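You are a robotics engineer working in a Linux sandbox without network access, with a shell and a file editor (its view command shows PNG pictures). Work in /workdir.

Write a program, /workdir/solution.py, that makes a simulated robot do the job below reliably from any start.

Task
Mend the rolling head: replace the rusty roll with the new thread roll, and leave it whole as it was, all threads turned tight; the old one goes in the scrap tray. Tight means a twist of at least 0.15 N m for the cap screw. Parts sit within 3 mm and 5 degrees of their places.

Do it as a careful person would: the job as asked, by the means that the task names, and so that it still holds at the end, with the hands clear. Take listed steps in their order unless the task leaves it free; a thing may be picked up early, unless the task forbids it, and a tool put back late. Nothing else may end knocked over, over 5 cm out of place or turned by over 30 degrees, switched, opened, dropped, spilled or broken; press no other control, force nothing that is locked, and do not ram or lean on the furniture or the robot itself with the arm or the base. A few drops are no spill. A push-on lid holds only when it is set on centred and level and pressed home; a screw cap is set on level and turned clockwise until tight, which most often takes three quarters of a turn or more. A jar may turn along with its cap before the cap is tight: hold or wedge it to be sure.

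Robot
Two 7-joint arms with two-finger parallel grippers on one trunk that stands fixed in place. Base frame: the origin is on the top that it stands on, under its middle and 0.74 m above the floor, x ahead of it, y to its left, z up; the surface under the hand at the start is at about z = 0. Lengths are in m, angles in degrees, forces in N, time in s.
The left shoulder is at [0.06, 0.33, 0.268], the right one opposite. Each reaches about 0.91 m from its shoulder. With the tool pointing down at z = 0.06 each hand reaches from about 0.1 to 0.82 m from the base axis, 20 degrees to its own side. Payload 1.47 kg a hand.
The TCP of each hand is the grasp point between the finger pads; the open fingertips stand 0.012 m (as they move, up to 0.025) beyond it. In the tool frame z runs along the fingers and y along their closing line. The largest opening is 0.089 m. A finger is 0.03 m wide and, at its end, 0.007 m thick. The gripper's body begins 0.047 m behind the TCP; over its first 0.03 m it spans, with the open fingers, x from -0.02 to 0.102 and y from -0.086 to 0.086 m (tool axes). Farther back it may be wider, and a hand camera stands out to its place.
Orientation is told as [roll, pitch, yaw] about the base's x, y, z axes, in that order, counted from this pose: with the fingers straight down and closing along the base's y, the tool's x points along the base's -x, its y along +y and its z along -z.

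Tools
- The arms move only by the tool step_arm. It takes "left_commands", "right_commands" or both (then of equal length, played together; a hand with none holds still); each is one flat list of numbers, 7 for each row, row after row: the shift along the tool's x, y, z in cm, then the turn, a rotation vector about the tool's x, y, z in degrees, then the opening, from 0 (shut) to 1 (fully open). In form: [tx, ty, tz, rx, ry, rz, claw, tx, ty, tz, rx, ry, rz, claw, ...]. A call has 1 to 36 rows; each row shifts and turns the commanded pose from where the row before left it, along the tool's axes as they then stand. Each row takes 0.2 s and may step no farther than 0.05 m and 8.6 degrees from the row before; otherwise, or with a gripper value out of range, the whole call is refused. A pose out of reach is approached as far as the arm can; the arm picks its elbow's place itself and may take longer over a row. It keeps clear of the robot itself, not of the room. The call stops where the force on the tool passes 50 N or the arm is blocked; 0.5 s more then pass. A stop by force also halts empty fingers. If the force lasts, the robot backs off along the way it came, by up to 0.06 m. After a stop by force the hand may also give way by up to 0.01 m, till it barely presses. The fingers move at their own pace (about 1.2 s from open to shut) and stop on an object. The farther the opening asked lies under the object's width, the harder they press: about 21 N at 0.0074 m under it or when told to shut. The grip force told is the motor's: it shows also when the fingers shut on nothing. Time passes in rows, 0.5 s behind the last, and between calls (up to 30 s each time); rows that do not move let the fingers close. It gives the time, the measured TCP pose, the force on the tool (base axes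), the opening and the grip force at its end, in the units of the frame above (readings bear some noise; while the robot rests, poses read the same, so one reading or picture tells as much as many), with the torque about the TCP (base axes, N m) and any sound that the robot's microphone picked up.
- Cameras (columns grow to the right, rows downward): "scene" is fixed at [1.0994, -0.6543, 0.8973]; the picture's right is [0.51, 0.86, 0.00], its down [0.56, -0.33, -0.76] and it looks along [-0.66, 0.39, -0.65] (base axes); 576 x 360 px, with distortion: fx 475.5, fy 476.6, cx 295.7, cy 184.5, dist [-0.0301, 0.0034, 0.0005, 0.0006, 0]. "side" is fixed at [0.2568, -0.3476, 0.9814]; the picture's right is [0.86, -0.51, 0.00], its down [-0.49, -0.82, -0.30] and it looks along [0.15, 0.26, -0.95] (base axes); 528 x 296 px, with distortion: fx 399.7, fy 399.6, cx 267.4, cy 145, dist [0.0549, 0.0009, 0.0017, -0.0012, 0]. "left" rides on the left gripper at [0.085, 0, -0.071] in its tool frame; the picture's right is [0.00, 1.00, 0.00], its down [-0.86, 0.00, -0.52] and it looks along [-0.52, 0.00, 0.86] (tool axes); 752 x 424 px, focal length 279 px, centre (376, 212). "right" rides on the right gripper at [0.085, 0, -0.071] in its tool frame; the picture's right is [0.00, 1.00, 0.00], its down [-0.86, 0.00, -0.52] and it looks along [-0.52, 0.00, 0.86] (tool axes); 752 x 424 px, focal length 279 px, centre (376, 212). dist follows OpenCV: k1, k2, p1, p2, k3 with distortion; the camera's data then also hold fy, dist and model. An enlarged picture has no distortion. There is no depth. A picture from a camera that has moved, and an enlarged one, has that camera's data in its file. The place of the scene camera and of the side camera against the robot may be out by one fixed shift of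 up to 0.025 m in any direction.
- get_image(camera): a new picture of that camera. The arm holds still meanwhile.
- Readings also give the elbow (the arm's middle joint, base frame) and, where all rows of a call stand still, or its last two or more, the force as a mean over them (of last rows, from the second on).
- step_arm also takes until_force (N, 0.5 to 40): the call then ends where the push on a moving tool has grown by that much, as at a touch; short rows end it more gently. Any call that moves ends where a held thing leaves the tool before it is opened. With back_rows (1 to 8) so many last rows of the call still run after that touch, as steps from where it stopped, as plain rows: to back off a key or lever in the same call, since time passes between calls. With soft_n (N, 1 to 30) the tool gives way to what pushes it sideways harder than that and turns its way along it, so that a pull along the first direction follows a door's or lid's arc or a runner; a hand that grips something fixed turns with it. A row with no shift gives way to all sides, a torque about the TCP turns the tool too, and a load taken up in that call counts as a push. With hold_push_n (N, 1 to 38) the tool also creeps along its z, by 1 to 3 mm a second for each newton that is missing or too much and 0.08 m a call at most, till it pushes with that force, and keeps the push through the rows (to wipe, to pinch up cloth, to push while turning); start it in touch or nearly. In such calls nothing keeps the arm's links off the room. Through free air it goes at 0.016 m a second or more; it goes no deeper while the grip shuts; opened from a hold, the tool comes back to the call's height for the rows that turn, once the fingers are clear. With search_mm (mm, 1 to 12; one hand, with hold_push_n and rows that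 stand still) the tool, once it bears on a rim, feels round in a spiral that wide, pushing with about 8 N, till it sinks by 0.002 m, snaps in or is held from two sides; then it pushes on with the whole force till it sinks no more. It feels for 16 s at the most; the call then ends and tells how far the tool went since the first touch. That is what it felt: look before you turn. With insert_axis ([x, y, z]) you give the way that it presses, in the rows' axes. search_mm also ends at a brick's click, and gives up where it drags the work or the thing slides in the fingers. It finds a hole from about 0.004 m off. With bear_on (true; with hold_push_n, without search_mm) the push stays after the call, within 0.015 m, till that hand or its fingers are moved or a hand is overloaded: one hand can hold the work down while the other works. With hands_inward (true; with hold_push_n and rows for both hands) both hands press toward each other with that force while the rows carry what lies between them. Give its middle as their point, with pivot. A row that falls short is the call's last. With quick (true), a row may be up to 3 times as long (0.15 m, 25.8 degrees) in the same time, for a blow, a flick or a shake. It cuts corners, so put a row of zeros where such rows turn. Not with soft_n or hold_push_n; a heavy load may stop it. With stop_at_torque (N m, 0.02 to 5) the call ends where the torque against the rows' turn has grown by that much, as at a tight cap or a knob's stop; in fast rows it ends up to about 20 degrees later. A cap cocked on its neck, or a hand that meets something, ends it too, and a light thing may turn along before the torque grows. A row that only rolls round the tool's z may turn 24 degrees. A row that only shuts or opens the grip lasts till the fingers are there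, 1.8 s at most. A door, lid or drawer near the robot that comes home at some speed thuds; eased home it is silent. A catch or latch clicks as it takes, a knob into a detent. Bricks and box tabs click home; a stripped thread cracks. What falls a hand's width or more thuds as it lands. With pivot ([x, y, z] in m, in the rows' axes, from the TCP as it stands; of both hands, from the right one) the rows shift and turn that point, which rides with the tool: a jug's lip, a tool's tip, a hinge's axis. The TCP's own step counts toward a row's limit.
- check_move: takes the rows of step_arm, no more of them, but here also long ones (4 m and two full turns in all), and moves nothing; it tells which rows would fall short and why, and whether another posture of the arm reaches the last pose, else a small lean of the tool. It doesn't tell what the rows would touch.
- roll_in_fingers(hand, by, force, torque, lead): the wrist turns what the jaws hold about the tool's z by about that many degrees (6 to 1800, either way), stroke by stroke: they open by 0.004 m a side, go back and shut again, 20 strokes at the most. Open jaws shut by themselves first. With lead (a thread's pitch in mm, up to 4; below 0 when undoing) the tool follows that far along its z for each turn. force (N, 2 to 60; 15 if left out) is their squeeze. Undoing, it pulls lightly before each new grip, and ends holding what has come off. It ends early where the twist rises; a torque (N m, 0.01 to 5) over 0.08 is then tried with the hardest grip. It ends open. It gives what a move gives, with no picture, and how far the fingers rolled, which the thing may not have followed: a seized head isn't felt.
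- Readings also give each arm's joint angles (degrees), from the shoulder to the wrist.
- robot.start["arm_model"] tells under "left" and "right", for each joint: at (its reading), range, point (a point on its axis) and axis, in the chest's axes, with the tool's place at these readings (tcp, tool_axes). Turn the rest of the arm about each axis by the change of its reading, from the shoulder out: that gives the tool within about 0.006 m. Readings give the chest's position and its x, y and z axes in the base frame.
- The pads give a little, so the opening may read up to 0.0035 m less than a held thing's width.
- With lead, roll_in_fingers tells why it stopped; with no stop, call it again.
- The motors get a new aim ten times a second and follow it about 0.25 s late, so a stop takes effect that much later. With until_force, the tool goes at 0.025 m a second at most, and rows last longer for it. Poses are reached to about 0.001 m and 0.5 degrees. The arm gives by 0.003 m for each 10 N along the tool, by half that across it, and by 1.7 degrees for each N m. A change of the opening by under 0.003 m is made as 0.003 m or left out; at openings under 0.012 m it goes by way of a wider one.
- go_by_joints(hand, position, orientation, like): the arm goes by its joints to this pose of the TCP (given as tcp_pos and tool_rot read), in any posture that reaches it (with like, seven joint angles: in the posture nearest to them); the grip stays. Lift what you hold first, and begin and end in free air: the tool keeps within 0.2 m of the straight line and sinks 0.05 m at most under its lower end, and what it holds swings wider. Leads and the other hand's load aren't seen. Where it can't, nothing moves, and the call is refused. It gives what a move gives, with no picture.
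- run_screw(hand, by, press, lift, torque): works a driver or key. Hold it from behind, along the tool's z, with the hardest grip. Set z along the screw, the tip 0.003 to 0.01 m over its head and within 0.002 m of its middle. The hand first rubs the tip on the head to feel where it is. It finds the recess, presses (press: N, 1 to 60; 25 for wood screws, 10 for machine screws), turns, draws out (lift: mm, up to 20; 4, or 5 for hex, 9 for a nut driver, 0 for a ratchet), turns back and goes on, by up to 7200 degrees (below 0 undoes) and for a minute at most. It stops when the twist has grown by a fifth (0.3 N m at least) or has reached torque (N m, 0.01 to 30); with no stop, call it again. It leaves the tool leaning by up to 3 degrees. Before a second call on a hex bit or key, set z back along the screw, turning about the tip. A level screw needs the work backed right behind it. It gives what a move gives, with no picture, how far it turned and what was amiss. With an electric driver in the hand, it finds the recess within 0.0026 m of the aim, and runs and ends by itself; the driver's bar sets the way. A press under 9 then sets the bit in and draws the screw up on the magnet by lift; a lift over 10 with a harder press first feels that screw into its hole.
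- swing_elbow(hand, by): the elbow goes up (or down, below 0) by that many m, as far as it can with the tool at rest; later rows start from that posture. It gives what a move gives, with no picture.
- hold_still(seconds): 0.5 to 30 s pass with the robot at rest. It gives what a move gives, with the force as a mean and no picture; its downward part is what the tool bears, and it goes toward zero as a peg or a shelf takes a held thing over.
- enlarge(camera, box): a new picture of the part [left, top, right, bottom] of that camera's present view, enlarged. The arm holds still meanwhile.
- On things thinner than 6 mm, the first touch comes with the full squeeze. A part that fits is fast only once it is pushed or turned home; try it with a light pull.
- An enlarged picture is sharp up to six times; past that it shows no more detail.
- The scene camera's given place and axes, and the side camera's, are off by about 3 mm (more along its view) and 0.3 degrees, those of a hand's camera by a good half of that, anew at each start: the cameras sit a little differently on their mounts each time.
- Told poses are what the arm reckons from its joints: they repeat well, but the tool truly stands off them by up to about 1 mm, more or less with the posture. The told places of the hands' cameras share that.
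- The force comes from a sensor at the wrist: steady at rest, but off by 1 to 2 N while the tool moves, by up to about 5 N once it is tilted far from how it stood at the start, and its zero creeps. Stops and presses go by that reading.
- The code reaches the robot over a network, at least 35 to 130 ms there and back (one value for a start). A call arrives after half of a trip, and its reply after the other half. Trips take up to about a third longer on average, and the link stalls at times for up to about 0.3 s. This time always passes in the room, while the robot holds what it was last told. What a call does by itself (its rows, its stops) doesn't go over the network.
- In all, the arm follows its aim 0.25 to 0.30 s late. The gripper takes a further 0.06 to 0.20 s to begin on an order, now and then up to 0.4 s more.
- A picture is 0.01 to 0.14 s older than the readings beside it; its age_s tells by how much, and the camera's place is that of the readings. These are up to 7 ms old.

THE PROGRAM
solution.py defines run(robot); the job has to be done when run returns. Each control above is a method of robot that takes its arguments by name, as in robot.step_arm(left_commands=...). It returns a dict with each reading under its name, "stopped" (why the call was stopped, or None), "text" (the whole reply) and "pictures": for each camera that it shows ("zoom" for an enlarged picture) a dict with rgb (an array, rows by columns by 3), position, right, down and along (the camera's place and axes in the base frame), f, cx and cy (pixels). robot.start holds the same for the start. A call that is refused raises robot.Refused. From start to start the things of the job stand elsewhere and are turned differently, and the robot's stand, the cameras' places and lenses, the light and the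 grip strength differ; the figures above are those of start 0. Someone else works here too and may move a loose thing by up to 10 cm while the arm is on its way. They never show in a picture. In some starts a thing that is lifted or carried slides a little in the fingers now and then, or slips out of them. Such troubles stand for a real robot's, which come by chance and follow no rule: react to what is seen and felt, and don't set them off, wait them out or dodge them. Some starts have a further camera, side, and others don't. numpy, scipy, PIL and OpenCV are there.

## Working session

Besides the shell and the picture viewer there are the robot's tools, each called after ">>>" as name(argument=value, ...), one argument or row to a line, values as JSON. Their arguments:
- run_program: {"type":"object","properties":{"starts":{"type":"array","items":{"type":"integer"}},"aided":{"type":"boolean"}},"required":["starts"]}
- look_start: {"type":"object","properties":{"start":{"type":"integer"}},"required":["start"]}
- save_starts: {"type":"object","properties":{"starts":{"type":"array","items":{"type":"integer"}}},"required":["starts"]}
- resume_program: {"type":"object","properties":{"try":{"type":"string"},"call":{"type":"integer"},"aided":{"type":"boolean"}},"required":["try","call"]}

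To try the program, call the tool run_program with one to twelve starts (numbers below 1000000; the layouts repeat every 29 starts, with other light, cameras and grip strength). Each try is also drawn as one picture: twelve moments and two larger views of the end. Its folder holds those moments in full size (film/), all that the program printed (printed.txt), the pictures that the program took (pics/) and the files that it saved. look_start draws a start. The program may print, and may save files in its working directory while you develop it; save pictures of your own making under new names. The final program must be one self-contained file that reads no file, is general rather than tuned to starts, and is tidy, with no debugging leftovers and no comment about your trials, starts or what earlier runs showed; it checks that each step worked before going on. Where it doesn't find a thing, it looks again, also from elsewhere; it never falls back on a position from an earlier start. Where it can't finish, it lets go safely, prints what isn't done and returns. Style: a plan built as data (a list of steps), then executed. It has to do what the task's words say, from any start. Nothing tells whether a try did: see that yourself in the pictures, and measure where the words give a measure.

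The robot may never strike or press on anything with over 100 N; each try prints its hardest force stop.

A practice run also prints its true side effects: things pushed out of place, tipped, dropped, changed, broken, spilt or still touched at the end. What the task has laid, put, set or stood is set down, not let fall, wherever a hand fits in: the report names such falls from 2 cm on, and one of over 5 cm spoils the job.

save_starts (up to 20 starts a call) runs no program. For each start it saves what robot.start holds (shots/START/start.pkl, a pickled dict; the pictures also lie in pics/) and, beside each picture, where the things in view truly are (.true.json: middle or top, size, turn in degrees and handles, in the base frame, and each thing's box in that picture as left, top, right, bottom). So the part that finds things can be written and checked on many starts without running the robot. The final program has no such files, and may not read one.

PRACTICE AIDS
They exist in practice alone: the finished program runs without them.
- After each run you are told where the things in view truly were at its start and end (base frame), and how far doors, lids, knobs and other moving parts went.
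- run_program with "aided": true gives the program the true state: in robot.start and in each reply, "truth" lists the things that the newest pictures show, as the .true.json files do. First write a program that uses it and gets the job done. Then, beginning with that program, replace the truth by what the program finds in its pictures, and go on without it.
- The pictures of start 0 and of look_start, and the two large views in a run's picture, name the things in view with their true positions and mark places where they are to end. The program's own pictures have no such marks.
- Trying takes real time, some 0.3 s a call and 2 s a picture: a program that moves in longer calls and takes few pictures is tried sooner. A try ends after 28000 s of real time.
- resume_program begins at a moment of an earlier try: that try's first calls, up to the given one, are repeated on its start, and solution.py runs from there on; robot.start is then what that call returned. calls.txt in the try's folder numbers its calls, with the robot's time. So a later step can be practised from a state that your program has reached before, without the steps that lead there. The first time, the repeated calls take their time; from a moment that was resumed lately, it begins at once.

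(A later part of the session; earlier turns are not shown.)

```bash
                                        FULL_GAP, [FALLEN_KEY])
        return (place.is_level and room > 0.01 and len(self.failed_yaws) < 2
                and 0.35 < distance(place.pos, self.main.shoulder) < 0.65
                and abs(self.main.wrist(place.pos, place.yaw) - 180) < 50)

    def lay_key_anew(self):
        def yaws_at(spot):
            places = [Place(spot, self.main.heading(spot) + wrist) for wrist in (145, 180, 215)]
            return [place.yaw - self.hold.spin for place in places if self.suits_slant(place)]

        if self.try_to_take(FALLEN_KEY):
            self.set_aside(yaws_at)
            if not self.examine(FALLEN_KEY, self.places[FALLEN_KEY].middle(FALLEN_KEY)):
                self.search(FALLEN_KEY)

    def topple_key(self, place):
        """Push over, towards the freer side, a key that has come to stand on its handle."""
        points = place.pos + np.vstack(list(FALLEN_KEY.body.values())) @ (place.lean @ turn("z", place.yaw)).T
        top = points[points[:, 2].argmax()] + (fingertip(0.0) - 0.02) * UP
        way = max(bearing(place.axis) + np.array([0, 180]),
                  key=lambda way: self.room.clearance(at(top[:2] + 0.07 * unit(way), 0.0), [FALLEN_KEY]))
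        start, end = (top + at(ahead * unit(way), 0.0) for ahead in (-0.03, 0.04))
        for arm in sorted(self.arms, key=lambda arm: arm is not self.main):
            self.use(arm)
            yaw = self.best_yaw(lambda yaw: start, way + np.array([90, 270]), 0.0, [FALLEN_KEY])
            if yaw is not None:
                self.go(start, yaw)
                arm.set_gap(0.0)
                if arm.feel(start, step=0.005):
                    arm.feel(end, step=0.005)
                self.let_go(0.0)
                self.places[FALLEN_KEY] = Place(at(place.pos, 0.0))
                self.search(FALLEN_KEY)
                return
        raise Trouble("the fallen hex key is out of reach")

    # Turning screws.

    def ready_key(self):
        """Have the key squarely in the fingers, and know just how it sits."""
        for _ in range(TRIES):
            if not self.hold:
                self.take_key()
            if self.measure_key() and self.hold.values[2] < 0.016 and abs(self.hold.tilt) < 6:
                return
            if self.hold:
                self.holster([self.key_yaw])
        raise Trouble("the hex key does not sit squarely in the fingers")

    def try_key(self, index, way, nudge):
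        """Set the key on a screw and turn it under a light push; True if that did its work."""
        arm, hold, screw = self.arm, self.hold, self.pin(index, SCREW_TOP)
        yaw = arm.heading(screw) + 180 - 75 * way
        screw = screw + at(nudge * unit(yaw), 0.0)

        def pose(angle, depth=KEY_BITE):
            return hold.tool_at(screw - depth * UP, yaw + way * angle)

        def twist():
            return -way * arm.torque_about(screw)

        self.go(pose(0)[0], yaw, hold.pitch)
        arm.move(*pose(0, -0.028))
        done = self.still_has_key() and arm.feel(*pose(0, -0.003)) and self.still_has_key()
        if done:
            arm.press(*pose(0))
            stiffens = not arm.play([(*pose(angle), 0.0) for angle in np.arange(4, 145, 4)],
                                    stop_at_torque=0.8 if way == UNDO else 0.2)
            angle = way * wrap(yaw_and_pitch(arm.axes)[0] - yaw)
            for _ in range(10 if stiffens and way == DO_UP else 0):
                if twist() < TIGHT:
                    angle += 3
                    arm.press(*pose(angle))
            done = twist() >= TIGHT if way == DO_UP else not stiffens and arm.push()[2] < 5.0
            arm.press(*pose(angle - 6))
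        arm.feel(arm.aim + 0.02 * UP, step=0.005, limit=14.0)
        self.still_has_key()
        return done

    def turn_with_key(self, index, way):
        for attempt in range(2 * TRIES):
            if attempt or not self.hold:
                self.ready_key()
            if self.try_key(index, way, 0.0012 * (0, 0, 0, 1, -1, 2, -2)[attempt % 7]):
                return
        raise Trouble("the key does not turn the screw")


# ---------------------------------------------------------------- the job

PINCH_GAP, PINCH_TIPS, PINCH_OFFSET, PINCH_SWING = 0.0175, 0.0862, 0.0095, 62.0
STIFF = 0.08                # N m: a screw that resists so much is not running freely
SCREWS = range(3)
ASIDE = -60.0               # the plate, swung so far about pin 1, fits on pins 1 and 2 alone


class Job(KeyWork):
    """The steps of the plan."""

    def seat(self, thing, swung=0.0):
        """A part's place in the head; the plate may be swung about pin 1."""
        head, pivot = self.places[HEAD], self.pin(1, PLATE_SEAT)
        if thing is PLATE:
            return Place(pivot + turn("z", swung) @ (at(head.pos, PLATE_SEAT) - pivot), head.yaw + swung)
        return Place(self.pin(0, WASHER_SEAT if thing is WASHER else ROLL_SEAT), head.yaw)

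    # Looking.

    def survey(self):
        views, things = [], (HEAD, KEY, TRAY, NEW_ROLL)
        for out, inward in ((0.36, 30.0), (0.3, 0.0), (0.45, 50.0)):
            views += self.look_over_table(out, inward)
            missing = next((thing for thing in things if not self.spot(thing, views)), None)
            if not missing:
                break
        else:
            raise Trouble(f"the {missing.name} is nowhere to be seen")
        self.places[HOLDER] = self.places[KEY]
        self.room = Room(views, self.places)
        self.main = min(self.arms, key=lambda arm: max(
            abs(distance(self.places[thing].pos, arm.shoulder) - 0.41) + margin
            for thing, margin in ((HEAD, 0.06), (KEY, 0.0))))

    def measure_head(self):
        """Place the head, and the camera on its hand, from close views at four turns of the wrist."""
        self.use(self.main)
        arm = self.arm
        arm.set_gap(FULL_GAP)
        for _ in range(3):
            pos, views, tool_axes = self.places[HEAD].pos, [], []
            for wrist in arm.in_turn((60, 140, 220, 300)):
                self.go(pos, arm.heading(pos) + wrist)
                views.append(arm.look_closely(at(pos, PLATE_SEAT + 0.014), 0.05))
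                tool_axes.append(arm.axes)
            fit = fit_head(views, tool_axes, pos)
            if fit:
                break
            self.search(HEAD)
        else:
            raise Trouble("the head's front plate cannot be made out")
        head, shift = fit
        arm.camera_at = arm.camera_at + shift
        for view, axes in zip(views, tool_axes):
            view.eye = view.eye + axes @ shift
        self.places[HEAD] = head._replace(yaw=rustiest_side(views, head))
        self.places.update({thing: self.seat(thing) for thing in (RUSTY_ROLL, WASHER, PLATE)})

    def rise(self, edges, seat):
        """How far a part of the head stands above its seat; infinite if no view shows it there."""
        arm, pos = self.arm, self.places[HEAD].pos
        for wrist in (np.clip(arm.wrist_now(), *WRIST_RANGE), 120, 240):
            self.go(pos, arm.heading(pos) + wrist)
            rise = fit_rise(arm.look_closely(at(pos, PLATE_SEAT), 0.06), edges, seat)
            if rise is not None:
                return rise
        return np.inf

    def looks_seated(self, thing):
        self.arm.set_gap(FULL_GAP)
        return self.rise(thing.edges, self.seat(thing)) < 0.002

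    def is_on(self, thing, seat):
        """Was the thing last seen on this seat?"""
        pos = self.places[thing].pos
        return not self.hold and distance(pos, seat.pos) < 0.004 and abs(pos[2] - seat.pos[2] + 0.001) < 0.0028

    def screw_rise(self, index):
        rise = self.rise(screw_edges(PINS[index]), self.seat(PLATE))
        if rise == np.inf:
            raise Trouble("a cap screw is missing from its hole")
        return rise

    # Screws, by the fingers.

    def spin(self, index, way, travel):
        """Turn a screw about this far along its thread.  Tells the end: "free", "stiff" or "turning".

        The pads hold the head near their edge so that they swing clear of the plate's boss.
        """
        arm, screw, outward = self.arm, self.pin(index), self.places[HEAD].yaw + 120 * index
        yaw = min(outward, outward + 180, key=lambda yaw: abs(arm.wrist(screw, yaw) - 180))
        ajar, lead = PINCH_GAP / FULL_GAP, 0.0004 if way == UNDO else -0.001

        def pose(swing, lift=0.0):
            pos = screw[:2] + PINCH_OFFSET * unit(outward + swing)
            return at(pos, PINCH_TIPS + fingertip(SCREW_WIDTH) + lift), pointing_down(yaw + swing)

        self.go(pose(0)[0], yaw)
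        arm.set_gap(PINCH_GAP)
        arm.move(*pose(0, 0.02))
        if not arm.feel(*pose(0)):
            self.let_go(PINCH_GAP)
            raise Trouble("the fingers do not get down beside the screw")
        swing, end, stiff = 0.0, "turning", 0
        needed = travel / (THREAD_PITCH * 2 * PINCH_SWING / 360)
        for stroke in range(1, round(needed) + 7):
            back = [(*pose(angle), ajar) for angle in np.linspace(swing, -way * PINCH_SWING, 7)]
            swing = way * PINCH_SWING
            forth = [(*pose(swing * (2 * share - 1), lead * share), 0.0) for share in np.linspace(0, 1, 7)]
            if not arm.play([(arm.aim, arm.aim_axes, ajar), *back[1:], back[-1], *forth], quick=True):
                break
            arm.aim = (arm.aim + arm.pos - arm.given()) / 2
            screw = screw + 0.3 * arm.given()
            stiff = stiff + 1 if -way * arm.torque_about(screw) > STIFF else 0
            if stiff == 2:
                end = "stiff"
                break
            if way == UNDO and stroke >= needed and not stiff and self.comes_free():
                end = "free"
                break
        arm.press(arm.aim - lead * UP)
        self.let_go(PINCH_GAP)
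        return end

    def comes_free(self):
        """Does the pinched screw follow a light pull?  It is lowered again either way."""
        arm = self.arm
        start, before = arm.aim, arm.push()[2]
        arm.press(start + 0.002 * UP)
        pull = min(before, 0.0) - arm.push()[2]
        arm.press(start)
        return pull < 2.0 and before > -2.0

    def undo_screw(self, index):
        rise = 0.0
        for _ in range(TRIES):
            end = self.spin(index, UNDO, max(THREAD_LENGTH - rise, THREAD_PITCH))
            rise = self.screw_rise(index)
            if end == "free" and rise > THREAD_LENGTH - 0.0015:
                return
            if rise < 0.001:
                self.turn_with_key(index, UNDO)
                self.put_key_back()
        raise Trouble("the screw does not come out")

    def spin_in_screw(self, index):
        rise = self.screw_rise(index)
        for _ in range(TRIES):
            end = self.spin(index, DO_UP, THREAD_LENGTH if rise > 0.006 else rise)
            rise = self.screw_rise(index)
            if rise < 0.001:
                return
            if end == "stiff":
                self.spin(index, UNDO, max(THREAD_LENGTH - rise, THREAD_PITCH))
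                rise = THREAD_LENGTH
        raise Trouble("the screw does not run in")

    def tighten_screw(self, index):
        self.turn_with_key(index, DO_UP)

    # Parts.

    def lift_plate(self):
        """Take the plate, with the loose screws in it; if it stays fast, a screw needs more turns."""
        for _ in range(3):
            if any(self.try_to_take(PLATE) or not self.is_on(PLATE, self.seat(PLATE)) for _ in range(2)):
                return
            for index in SCREWS:
                self.spin(index, UNDO, THREAD_PITCH)
        raise Trouble("the front plate does not come off")

    def lay_aside(self, thing):
        for _ in range(TRIES):
            self.take(thing)
            self.set_aside()
            if not self.places[thing].on_head:
                return
        raise Trouble(f"the {thing.name} does not get off the head")

    def find_tray(self):
        """The tray's place and the way of its long sides, as seen from above it."""
        arm = self.arm
        for _ in range(TRIES):
            pos = self.places[TRAY].pos

            def above(yaw):
                return at(pos[:2] + 0.02 * unit(yaw), 0.21)

            yaw = self.best_yaw(above, arm.heading(pos) + WRISTS, 0.05, [])
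            if yaw is None:
                break
            self.go(above(yaw), yaw)
            place = fit_oblong(arm.look(), TRAY, pos)
            if place:
                self.places[TRAY] = place
                return place
            self.search(TRAY)
        raise Trouble("the scrap tray cannot be reached")

    def scrap(self, thing):
        for _ in range(TRIES):
            self.take_squarely(thing)
            tray = self.find_tray()
            if self.check_hold():
                self.try_to_set_down(at(tray.pos, TRAY_FLOOR), tray.yaw + np.array([90, 270]), [TRAY])
            if not self.hold:
                self.search(thing)
                middle = self.places[thing].middle(thing)
                if middle[2] < 0.035 and distance(middle, self.find_tray().pos) < 0.04:
                    return
        raise Trouble(f"the {thing.name} does not get into the tray")

    def put_on(self, thing, swung=0.0):
        """Fetch a part and slide it onto its pin, or its pins."""
        seat = self.seat(thing, swung)
        for attempt in range(2 * TRIES):
            self.take_squarely(thing)
            yaws = seat.yaw - self.hold.spin + np.arange(0, 360, thing.period or 180)
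            yaw = self.carry_to(seat, yaws, [HEAD, PLATE, WASHER])
            nudge = at(0.0008 * min(attempt, 1) * unit(137 * attempt), 0.0)
            hover, entered = self.hover(thing, seat), PIN_TOP - 0.005 - seat.pos[2]
            short = None if yaw is None else self.lower(seat.pos + nudge, yaw, hover, [entered])
            if short is not None and short > 0.002:
                self.arm.feel(self.arm.aim + (hover - short) * UP, limit=14.0)
            elif short is not None:
                self.places[thing] = seat
                self.let_go(thing.grip.width + 0.007)
                if swung or not self.looks_seated(thing):
                    self.search(thing)
            if self.is_on(thing, seat):
                return
        raise Trouble(f"the {thing.name} does not go onto its seat")

    # The end.

    def inspect(self):
        if not (self.looks_seated(PLATE) and all(self.screw_rise(index) < 0.001 for index in SCREWS)):
            raise Trouble("the plate or a screw is not home")

    def clear_hands(self):
        if not self.arm.park():
            raise Trouble("the arm does not draw back")

    def leave_safely(self):
        """After a failure: put down what is held, and draw back."""
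        try:
            if self.hold and self.hold.thing is KEY:
                self.put_key_back()
            elif self.hold:
                self.set_aside()
        except Trouble:
            if self.hold:
                self.arm.feel(at(self.arm.aim, 0.02), step=0.005)
                self.let_go(self.hold.thing.grip.width + 0.012)
        self.arm.park()


PLAN = [
    ("find the things on the table", Job.survey),
    ("measure the head", Job.measure_head),
    *[(f"undo cap screw {i + 1}", Job.undo_screw, i) for i in SCREWS],
    ("lift the front plate off", Job.lift_plate),
    ("rest the front plate on the other two pins", Job.put_on, PLATE, ASIDE),
    ("lay the washer aside", Job.lay_aside, WASHER),
    ("put the rusty roll in the scrap tray", Job.scrap, RUSTY_ROLL),
    ("put the new roll on", Job.put_on, NEW_ROLL),
    ("put the washer on", Job.put_on, WASHER),
    ("put the front plate on", Job.put_on, PLATE),
    *[(f"spin cap screw {i + 1} in", Job.spin_in_screw, i) for i in SCREWS],
    *[(f"tighten cap screw {i + 1}", Job.tighten_screw, i) for i in SCREWS],
    ("put the hex key back", Job.put_key_back),
    ("inspect the head", Job.inspect),
    ("draw the hand back", Job.clear_hands),
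]


def run(robot):
    job = Job(robot)
    for number, (_, action, *arguments) in enumerate(PLAN):
        try:
            action(job, *arguments)
        except (Trouble, robot.Refused) as trouble:
            print(f"Stopped: {trouble}.  Not done: " + "; ".join(step[0] for step in PLAN[number:]) + ".")
            job.leave_safely()
            return
    print("The rolling head is mended.")
E
python3 - <<'E'
exec(open('/workdir/tools/ed.py').read())
T='/workdir/tools/trace.py'
sub(T,"'P(%s,%.1f)' % (_f(v.pos), v.yaw)","'P(%s,%.1f%s)' % (_f(v.pos), v.yaw, '' if v.is_level else ',lean%.0f>%.0f' % (np.degrees(np.arccos(min(1, v.axis[2]))), bearing(v.axis)))")
sub(T,'''def _m_hold(r, h, view, pos, axes):
''','''def _m_hold(r, h, arm):
    pos, axes = arm.pos, arm.axes
''')
sub(T,"(0.054 if h.thing is KEY else","(0.054 if isinstance(h, KeyHold) else")
sub(T,"('try_to_take', 'set_aside', 'search', 'take_key', 'try_key', 'put_key_back', 'spin', 'find_tray', 'try_to_set_down')","('try_to_take', 'set_aside', 'search', 'take_key', 'try_key', 'put_key_back', 'spin', 'find_tray', 'try_to_set_down', 'examine', 'restore_key', 'holster', 'topple_key', 'lay_key_anew')")
sub(T,"('lower', 'is_seated', 'is_scrapped', 'choose_grip')","('lower', 'looks_seated', 'choose_grip', 'grasp', 'lift', 'comes_free')")
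sub(T,"for _n in ('fit_head', 'fit_oblong'): _wrap(None, _n)","for _n in ('fit_head', 'fit_oblong', 'leads'): _wrap(None, _n)\n_wrap(None, 'fit_lying', more=lambda r, views, thing, near, tw: _m_stand(r, None, thing, near))")
sub(T,'''        _w('==', name); return action(job, *a)
''','''        _w('==', name); _save(job); return action(job, *a)
''')
sub(T,'''def _step(name, action):''','''_press = Arm.press
def _press2(arm, pos, *a, **k):
    _press(arm, pos, *a, **k); _w('press', _f(pos), 'miss', _f(arm.pos - pos), 'dF', np.round(arm.push(), 1), 'dM', np.round(arm.moment - arm.rest[1], 2))
Arm.press = _press2
import pickle as _pk, zlib as _zl, base64 as _b64
_THINGS = {t.name: t for t in (HEAD, TRAY, HOLDER, KEY, FALLEN_KEY, PLATE, WASHER, RUSTY_ROLL, NEW_ROLL)}
def _save(job):
    if job.room is None: return
    st = dict(places={t.name: (p.pos, p.yaw, None if p.is_level else p.lean) for t, p in job.places.items()},
              room={z: np.packbits(m > 0) for z, m in job.room.clear.items()}, main=job.main.side, arm=job.arm.side, key_yaw=job.key_yaw,
              hold=job.hold and (type(job.hold).__name__, job.hold.thing.name, job.hold.values),
              arms=[{k: getattr(a, k) for k in ('aim', 'aim_axes', 'claw', 'rest', 'hang', 'parked', 'camera_at', 'table_colour')} for a in job.arms])
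    open('state_%d.txt' % _S['calls'], 'w').write(_b64.b64encode(_zl.compress(_pk.dumps(st))).decode())
def _load(job, text):
    st = _pk.loads(_zl.decompress(_b64.b64decode(text)))
    job.places = {_THINGS[n]: Place(p, y, LEVEL if l is None else l) for n, (p, y, l) in st['places'].items()}
    job.room = Room.__new__(Room); job.room.places = job.places
    job.room.clear = {z: (CELL * ndimage.distance_transform_edt(np.unpackbits(m)[:MAP[..., 0].size].reshape(MAP.shape[:2]))).astype(np.float32) for z, m in st['room'].items()}
    job.main, job.arm = (next(a for a in job.arms if a.side == st[k]) for k in ('main', 'arm')); job.key_yaw = st['key_yaw']
    job.hold = st['hold'] and globals()[st['hold'][0]](_THINGS[st['hold'][1]], st['hold'][2])
    for a, d in zip(job.arms, st['arms']): a.__dict__.update(d)
def _step(name, action):''')
E
cat > tools/resume.sh <<'E'
#!/bin/bash
# resume.sh RUN CALL FIRST_STEP [extra.py]: build a program that goes on from a saved state (extra.py may define _go(job))
cd /workdir
cat > /tmp/resume.py <<X
_STATE = '$(cat runs/$1/state_$2.txt)'
def _go(job):
    for name, action, *a in PLAN[$3:]: action(job, *a)
$(cat ${4:-/dev/null})
def run(robot):
    job = Job(_Robot(robot)); _load(job, _STATE); _S['calls'] = $2
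    try: _go(job); print('done')
    except Trouble as e: _w('TROUBLE', e); print('trouble', e)
    finally: _w('END')
X
tools/build.sh /tmp/resume.py
E
chmod +x tools/resume.sh; tools/build.sh; python3 -m pyflakes solution.py 2>&1 | head
```

```text
1933 solution.py
python3.13: No module named pyflakes
```

```bash
cd /workdir && wc -l src/*.py && cat src/a_head.py src/b_arm.py
```

```text
   77 src/a_head.py
  199 src/b_arm.py
  186 src/c_view.py
  123 src/d_parts.py
  105 src/e_room.py
  265 src/f_fit.py
  351 src/g_hands.py
  517 src/h_job.py
 1823 total
"""Mend the rolling head: swap its rusty thread roll for the new one.

The cap screws are spun out with the fingers and ride in the front plate while it
is lifted off.  Plate and washer wait on the table, the rusty roll goes into the
scrap tray, the new roll, the washer and the plate go back on, and the screws are
spun in and tightened with the hex key.  Everything is found with the hand cameras.
Lengths are in m, angles in degrees, forces in N.
"""
from collections import namedtuple
from dataclasses import dataclass

import cv2
import numpy as np
from scipy import ndimage
from scipy.optimize import least_squares
from scipy.signal import find_peaks
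from scipy.spatial.transform import Rotation


class Trouble(Exception):
    """A step did not work out."""


# ---------------------------------------------------------------- geometry

UP = np.array([0.0, 0.0, 1.0])
TOOL_DOWN = np.diag([-1.0, 1.0, -1.0])


def unit(angle):
    return np.stack([np.cos(np.radians(angle)), np.sin(np.radians(angle))], axis=-1)


def bearing(v):
    return np.degrees(np.arctan2(v[..., 1], v[..., 0]))


def distance(a, b):
    """Distance as seen from above."""
    return np.linalg.norm(np.asarray(a)[..., :2] - np.asarray(b)[..., :2], axis=-1)


def wrap(angle, period=360.0):
    return (angle + period / 2) % period - period / 2


def at(xy, z):
    """The point or points at this height over xy."""
    xy = np.asarray(xy, float)
    return np.stack(np.broadcast_arrays(xy[..., 0], xy[..., 1], z), axis=-1)


def lattice(*ticks):
    """All points with these values along each axis."""
    return np.stack(np.meshgrid(*ticks, indexing="ij"), axis=-1)


def turn(axis, angle):
    """Rotation matrix or matrices about one axis."""
    vectors = np.radians(angle)[..., None] * np.eye(3)["xyz".index(axis)]
    return Rotation.from_rotvec(vectors).as_matrix()


def turn_between(a, b):
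    """The rotation vector, in a's axes and degrees, that takes axes a to axes b."""
    return Rotation.from_matrix(a.T @ b).as_rotvec(degrees=True)


def pointing_down(yaw, pitch=0.0):
    """Tool axes for fingers down at this yaw, then pitched about their closing line."""
    return turn("z", yaw) @ TOOL_DOWN @ turn("y", pitch)


def yaw_and_pitch(axes):
    yaw = bearing(axes[:, 1]) - 90
    rest = pointing_down(yaw).T @ axes
    return yaw, np.degrees(np.arctan2(rest[0, 2], rest[0, 0]))


# ---------------------------------------------------------------- the arms

SHOULDERS = {"left": np.array([0.06, 0.33]), "right": np.array([0.06, -0.33])}
FULL_GAP = 0.0889
MAX_ROWS = 36
ROW_TURN = 8.0
WRIST_RANGE = (25.0, 335.0)             # tool yaw, counted from the arm's own heading
GIVE = np.array([0.00015, 0.00015, 0.0003])     # m for each N, in tool axes
SHOULDER_GAP = 0.22                     # the hand passes its own shoulder no nearer
ELBOW_STRAY = 0.08
CLEAR_HEIGHT = 0.13                     # all that lies or stands on the table is lower
LOOKOUT_HEIGHT = 0.38
CAMERA_AT = np.array([0.085, 0.0, -0.071])
CAMERA_AXES = np.array([[0.0, 1.0, 0.0], [-0.855, 0.0, -0.519], [-0.519, 0.0, 0.855]])
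CAMERA_FOCAL, PICTURE_SIZE = 279.0, np.array([752, 424])


def fingertip(gap):
    """How far the fingertips stand beyond the TCP; the fingers swing on links."""
    return 0.0254 - 0.0542 + float(np.sqrt(0.0542 ** 2 - ((gap - 0.018) / 2) ** 2))


class Arm:
    """One arm: its latest readings, the pose that it was last told, and its camera."""

    def __init__(self, robot, side):
        self.robot, self.side, self.shoulder = robot, side, SHOULDERS[side]
        self._read(robot.start)
        self.aim, self.aim_axes, self.claw = self.pos, self.axes, 1.0
        self.rest = self.force, self.moment     # as last read in free air
        self.hang = 0.0                 # how far a held thing reaches below the TCP
        self.parked = False
        self.camera_at = CAMERA_AT
        self.table_colour = None

    def _read(self, reply):
        def reading(name):
            return np.array(reply[f"{self.side}_{name}"], float)

        self.pos = reading("tcp_pos")
        self.axes = Rotation.from_euler("xyz", reading("tool_rot"), degrees=True).as_matrix() @ TOOL_DOWN
        self.force, self.moment = reading("wrist_force"), reading("moment")
        self.gap = float(reading("finger_gap"))
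        self.last_joint, self.elbow = reading("joint angles")[6], reading("elbow")

    def _rows(self, poses):
        pos, axes, rows = self.aim, self.aim_axes, []
        for next_pos, next_axes, claw in poses:
            rows += [*(axes.T @ (next_pos - pos) * 100), *turn_between(axes, next_axes), claw]
            pos, axes = next_pos, next_axes
        return {f"{self.side}_commands": [round(float(value), 5) for value in rows]}

    def play(self, poses, **options):
        """Run through (position, axes, claw) poses, one a row; False if that was cut short."""
        self.parked = False
        for first in range(0, len(poses), MAX_ROWS):
            batch = poses[first:first + MAX_ROWS]
            reply = self.robot.step_arm(**self._rows(batch), **options)
            self._read(reply)
            self.aim, self.aim_axes, self.claw = batch[-1]
            if reply["stopped"]:
                self.aim = self.pos - self.given()
                self.aim_axes = self.axes
                return False
        return True

    def push(self):
        """The force that meets the tool."""
        return self.force - self.rest[0]

    def given(self):
        """How far the tool has given way to that force."""
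        return self.axes @ (GIVE * (self.push() @ self.axes))

    def torque_about(self, point):
        """The torque that meets the tool about the upright through this point, in N m."""
        return float((self.moment - self.rest[1] + np.cross(self.pos - point, self.push()))[2])

    def _arrived(self):
        """In free air: is the tool at its aim?  Also keeps the reckoned aim from drifting."""
        miss, twist = self.pos - self.aim, turn_between(self.aim_axes, self.axes)
        there = np.linalg.norm(miss) < 0.002 and np.linalg.norm(twist) < 1.5
        share = 0.25 if there else 1.0
        if there:
            self.rest = self.force, self.moment
        self.aim = self.aim + share * miss
        self.aim_axes = self.aim_axes @ Rotation.from_rotvec(share * twist, degrees=True).as_matrix()
        return there

    def _straight(self, pos, axes, step):
        twist = turn_between(self.aim_axes, self.aim_axes if axes is None else axes)
        count = 1 + int(max(np.linalg.norm(pos - self.aim) / step, np.linalg.norm(twist) / ROW_TURN))
        return [(self.aim + share * (pos - self.aim),
                 self.aim_axes @ Rotation.from_rotvec(share * twist, degrees=True).as_matrix(),
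                 self.claw) for share in np.arange(1, count + 1) / count]

    def move(self, pos, axes=None, step=0.02):
        """A straight move through free air."""
        return self.play(self._straight(pos, axes, step)) and self._arrived()

    def feel(self, pos, axes=None, step=0.004, limit=7.0):
        """A slow straight move that ends at a touch; True if the tool got all the way."""
        self.play(self._straight(pos, axes, step), until_force=limit)
        return np.linalg.norm(self.pos - pos) < 0.002

    def press(self, pos, axes=None):
        """A short move that goes on against a touch, as far as the arm gives."""
        self.play(self._straight(pos, axes, 0.003))

    def set_gap(self, gap):
        self.play([(self.aim, self.aim_axes, min(1.0, gap / FULL_GAP))])

    def heading(self, pos):
        return bearing(np.asarray(pos)[..., :2] - self.shoulder)

    def wrist(self, pos, yaw):
        return (yaw - self.heading(pos)) % 360

    def wrist_now(self):
        return self.wrist(self.aim, yaw_and_pitch(self.aim_axes)[0])

    def in_turn(self, wrists):
        """These turns of the wrist, in order from the nearer end."""
        return sorted(wrists, reverse=bool(self.wrist_now() > 180))

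    def over(self, pos, z, nearest, farthest):
        """The point at this height over pos, kept within this range of the shoulder."""
        out = np.clip(distance(pos, self.shoulder), nearest, farthest)
        return at(self.shoulder + out * unit(self.heading(pos)), z)

    def wrist_allows(self, pos, yaw):
        return WRIST_RANGE[0] <= self.wrist(pos, yaw) <= WRIST_RANGE[1]

    def _route(self, pos, yaw, pitch, step, row_turn=ROW_TURN, hop=False):
        """Where to rise to, and the poses from there to above pos, with the wrist in its range."""
        lowest = pos[2] if hop else CLEAR_HEIGHT + max(self.hang, fingertip(0.018))
        heights = np.clip([self.aim[2], pos[2]], lowest, LOOKOUT_HEIGHT)
        heights[0] = max(heights[0], min(heights[1], LOOKOUT_HEIGHT - 0.05))
        shares = np.linspace(0, 1, 400)
        way = self.aim[:2] + shares[:, None] * (pos[:2] - self.aim[:2]) - self.shoulder
        radii = np.linalg.norm(way, axis=1)
        way *= np.maximum(1, min(SHOULDER_GAP, radii[0], radii[-1]) / radii)[:, None]
        points = at(way + self.shoulder, np.interp(shares, [0, 1], heights))
        wrist_now = 180 + self.last_joint * np.sign(self.shoulder[1])
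        wrist_now += wrap(self.wrist_now() - wrist_now)
        yaws = self.heading(points) + np.interp(shares, [0, 1], [wrist_now, self.wrist(pos, yaw)])
        pitches = np.interp(shares, [0, 1], [yaw_and_pitch(self.aim_axes)[1], pitch])
        rows = np.cumsum(np.maximum(np.linalg.norm(np.diff(points, axis=0), axis=1) / step,
                                    np.hypot(np.diff(yaws), np.diff(pitches)) / row_turn) + 1e-9)
        picks = np.searchsorted(rows, np.linspace(0, rows[-1], int(rows[-1] * 1.05) + 2)[1:] - 1e-12) + 1
        return points[0], [(points[i], pointing_down(yaws[i], pitches[i]), self.claw) for i in picks]

    def reaches(self, pos, yaw, pitch=0.0):
        """Can the hand get there, and a little lower and nearer to its shoulder?"""
        if not self.wrist_allows(pos, yaw):
            return False
        pos = pos - at(0.005 * unit(self.heading(pos)), 0.005)
        top, poses = self._route(pos, yaw, pitch, step=0.1, row_turn=30.0)
        poses = [(top, self.aim_axes, self.claw), *poses, (pos, *poses[-1][1:])]
        return "fall short" not in self.robot.check_move(**self._rows(poses))["text"]

    def travel(self, pos, yaw, pitch=0.0, hop=False):
        """Go to pos or, where that is low and this is more than a hop, to the clear height above it."""
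        top, poses = self._route(pos, yaw, pitch, 0.03 if self.hang else 0.04, hop=hop)
        if top[2] - self.aim[2] > 0.002 and not self.play(self._straight(top, None, 0.03)):
            return False
        self._right_elbow()
        went = self.play(poses) and self._arrived()
        return went and (pos[2] < self.aim[2] + 0.005 or self.move(pos, step=0.04))

    def _right_elbow(self):
        """Bring an elbow that has swung out back up: the arm is less true with it out."""
        if abs((self.elbow[:2] - self.shoulder) @ unit(self.heading(self.pos) + 90)) > ELBOW_STRAY:
            self._read(self.robot.swing_elbow(hand=self.side, by=0.3))

    def park(self):
        """Fold up high in front of the shoulder, out of the other arm's way."""
        pos = at(self.shoulder + [0.23, 0.0], 0.55)
        for _ in range(2):
            if not self.parked:
                self.travel(pos, 180.0)
                self.parked = np.linalg.norm(self.pos - pos) < 0.03
        return self.parked

    def _view(self, picture):
        return View(picture, self.pos + self.axes @ self.camera_at, self.table_colour)

    def look(self):
        return self._view(self.robot.get_image(camera=self.side)["pictures"][self.side])

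    def look_closely(self, point, radius):
        """An enlarged picture of what lies within radius of the point."""
        local = CAMERA_AXES @ ((point - self.pos) @ self.axes - self.camera_at)
        half = PICTURE_SIZE / 2 * np.clip(CAMERA_FOCAL * radius / local[2] / 212, 1 / 5, 1)
        middle = np.clip(PICTURE_SIZE / 2 + CAMERA_FOCAL * local[:2] / local[2], half, PICTURE_SIZE - half)
        box = [int(round(value)) for value in (*(middle - half), *(middle + half))]
        return self._view(self.robot.enlarge(camera=self.side, box=box)["pictures"]["zoom"])
```

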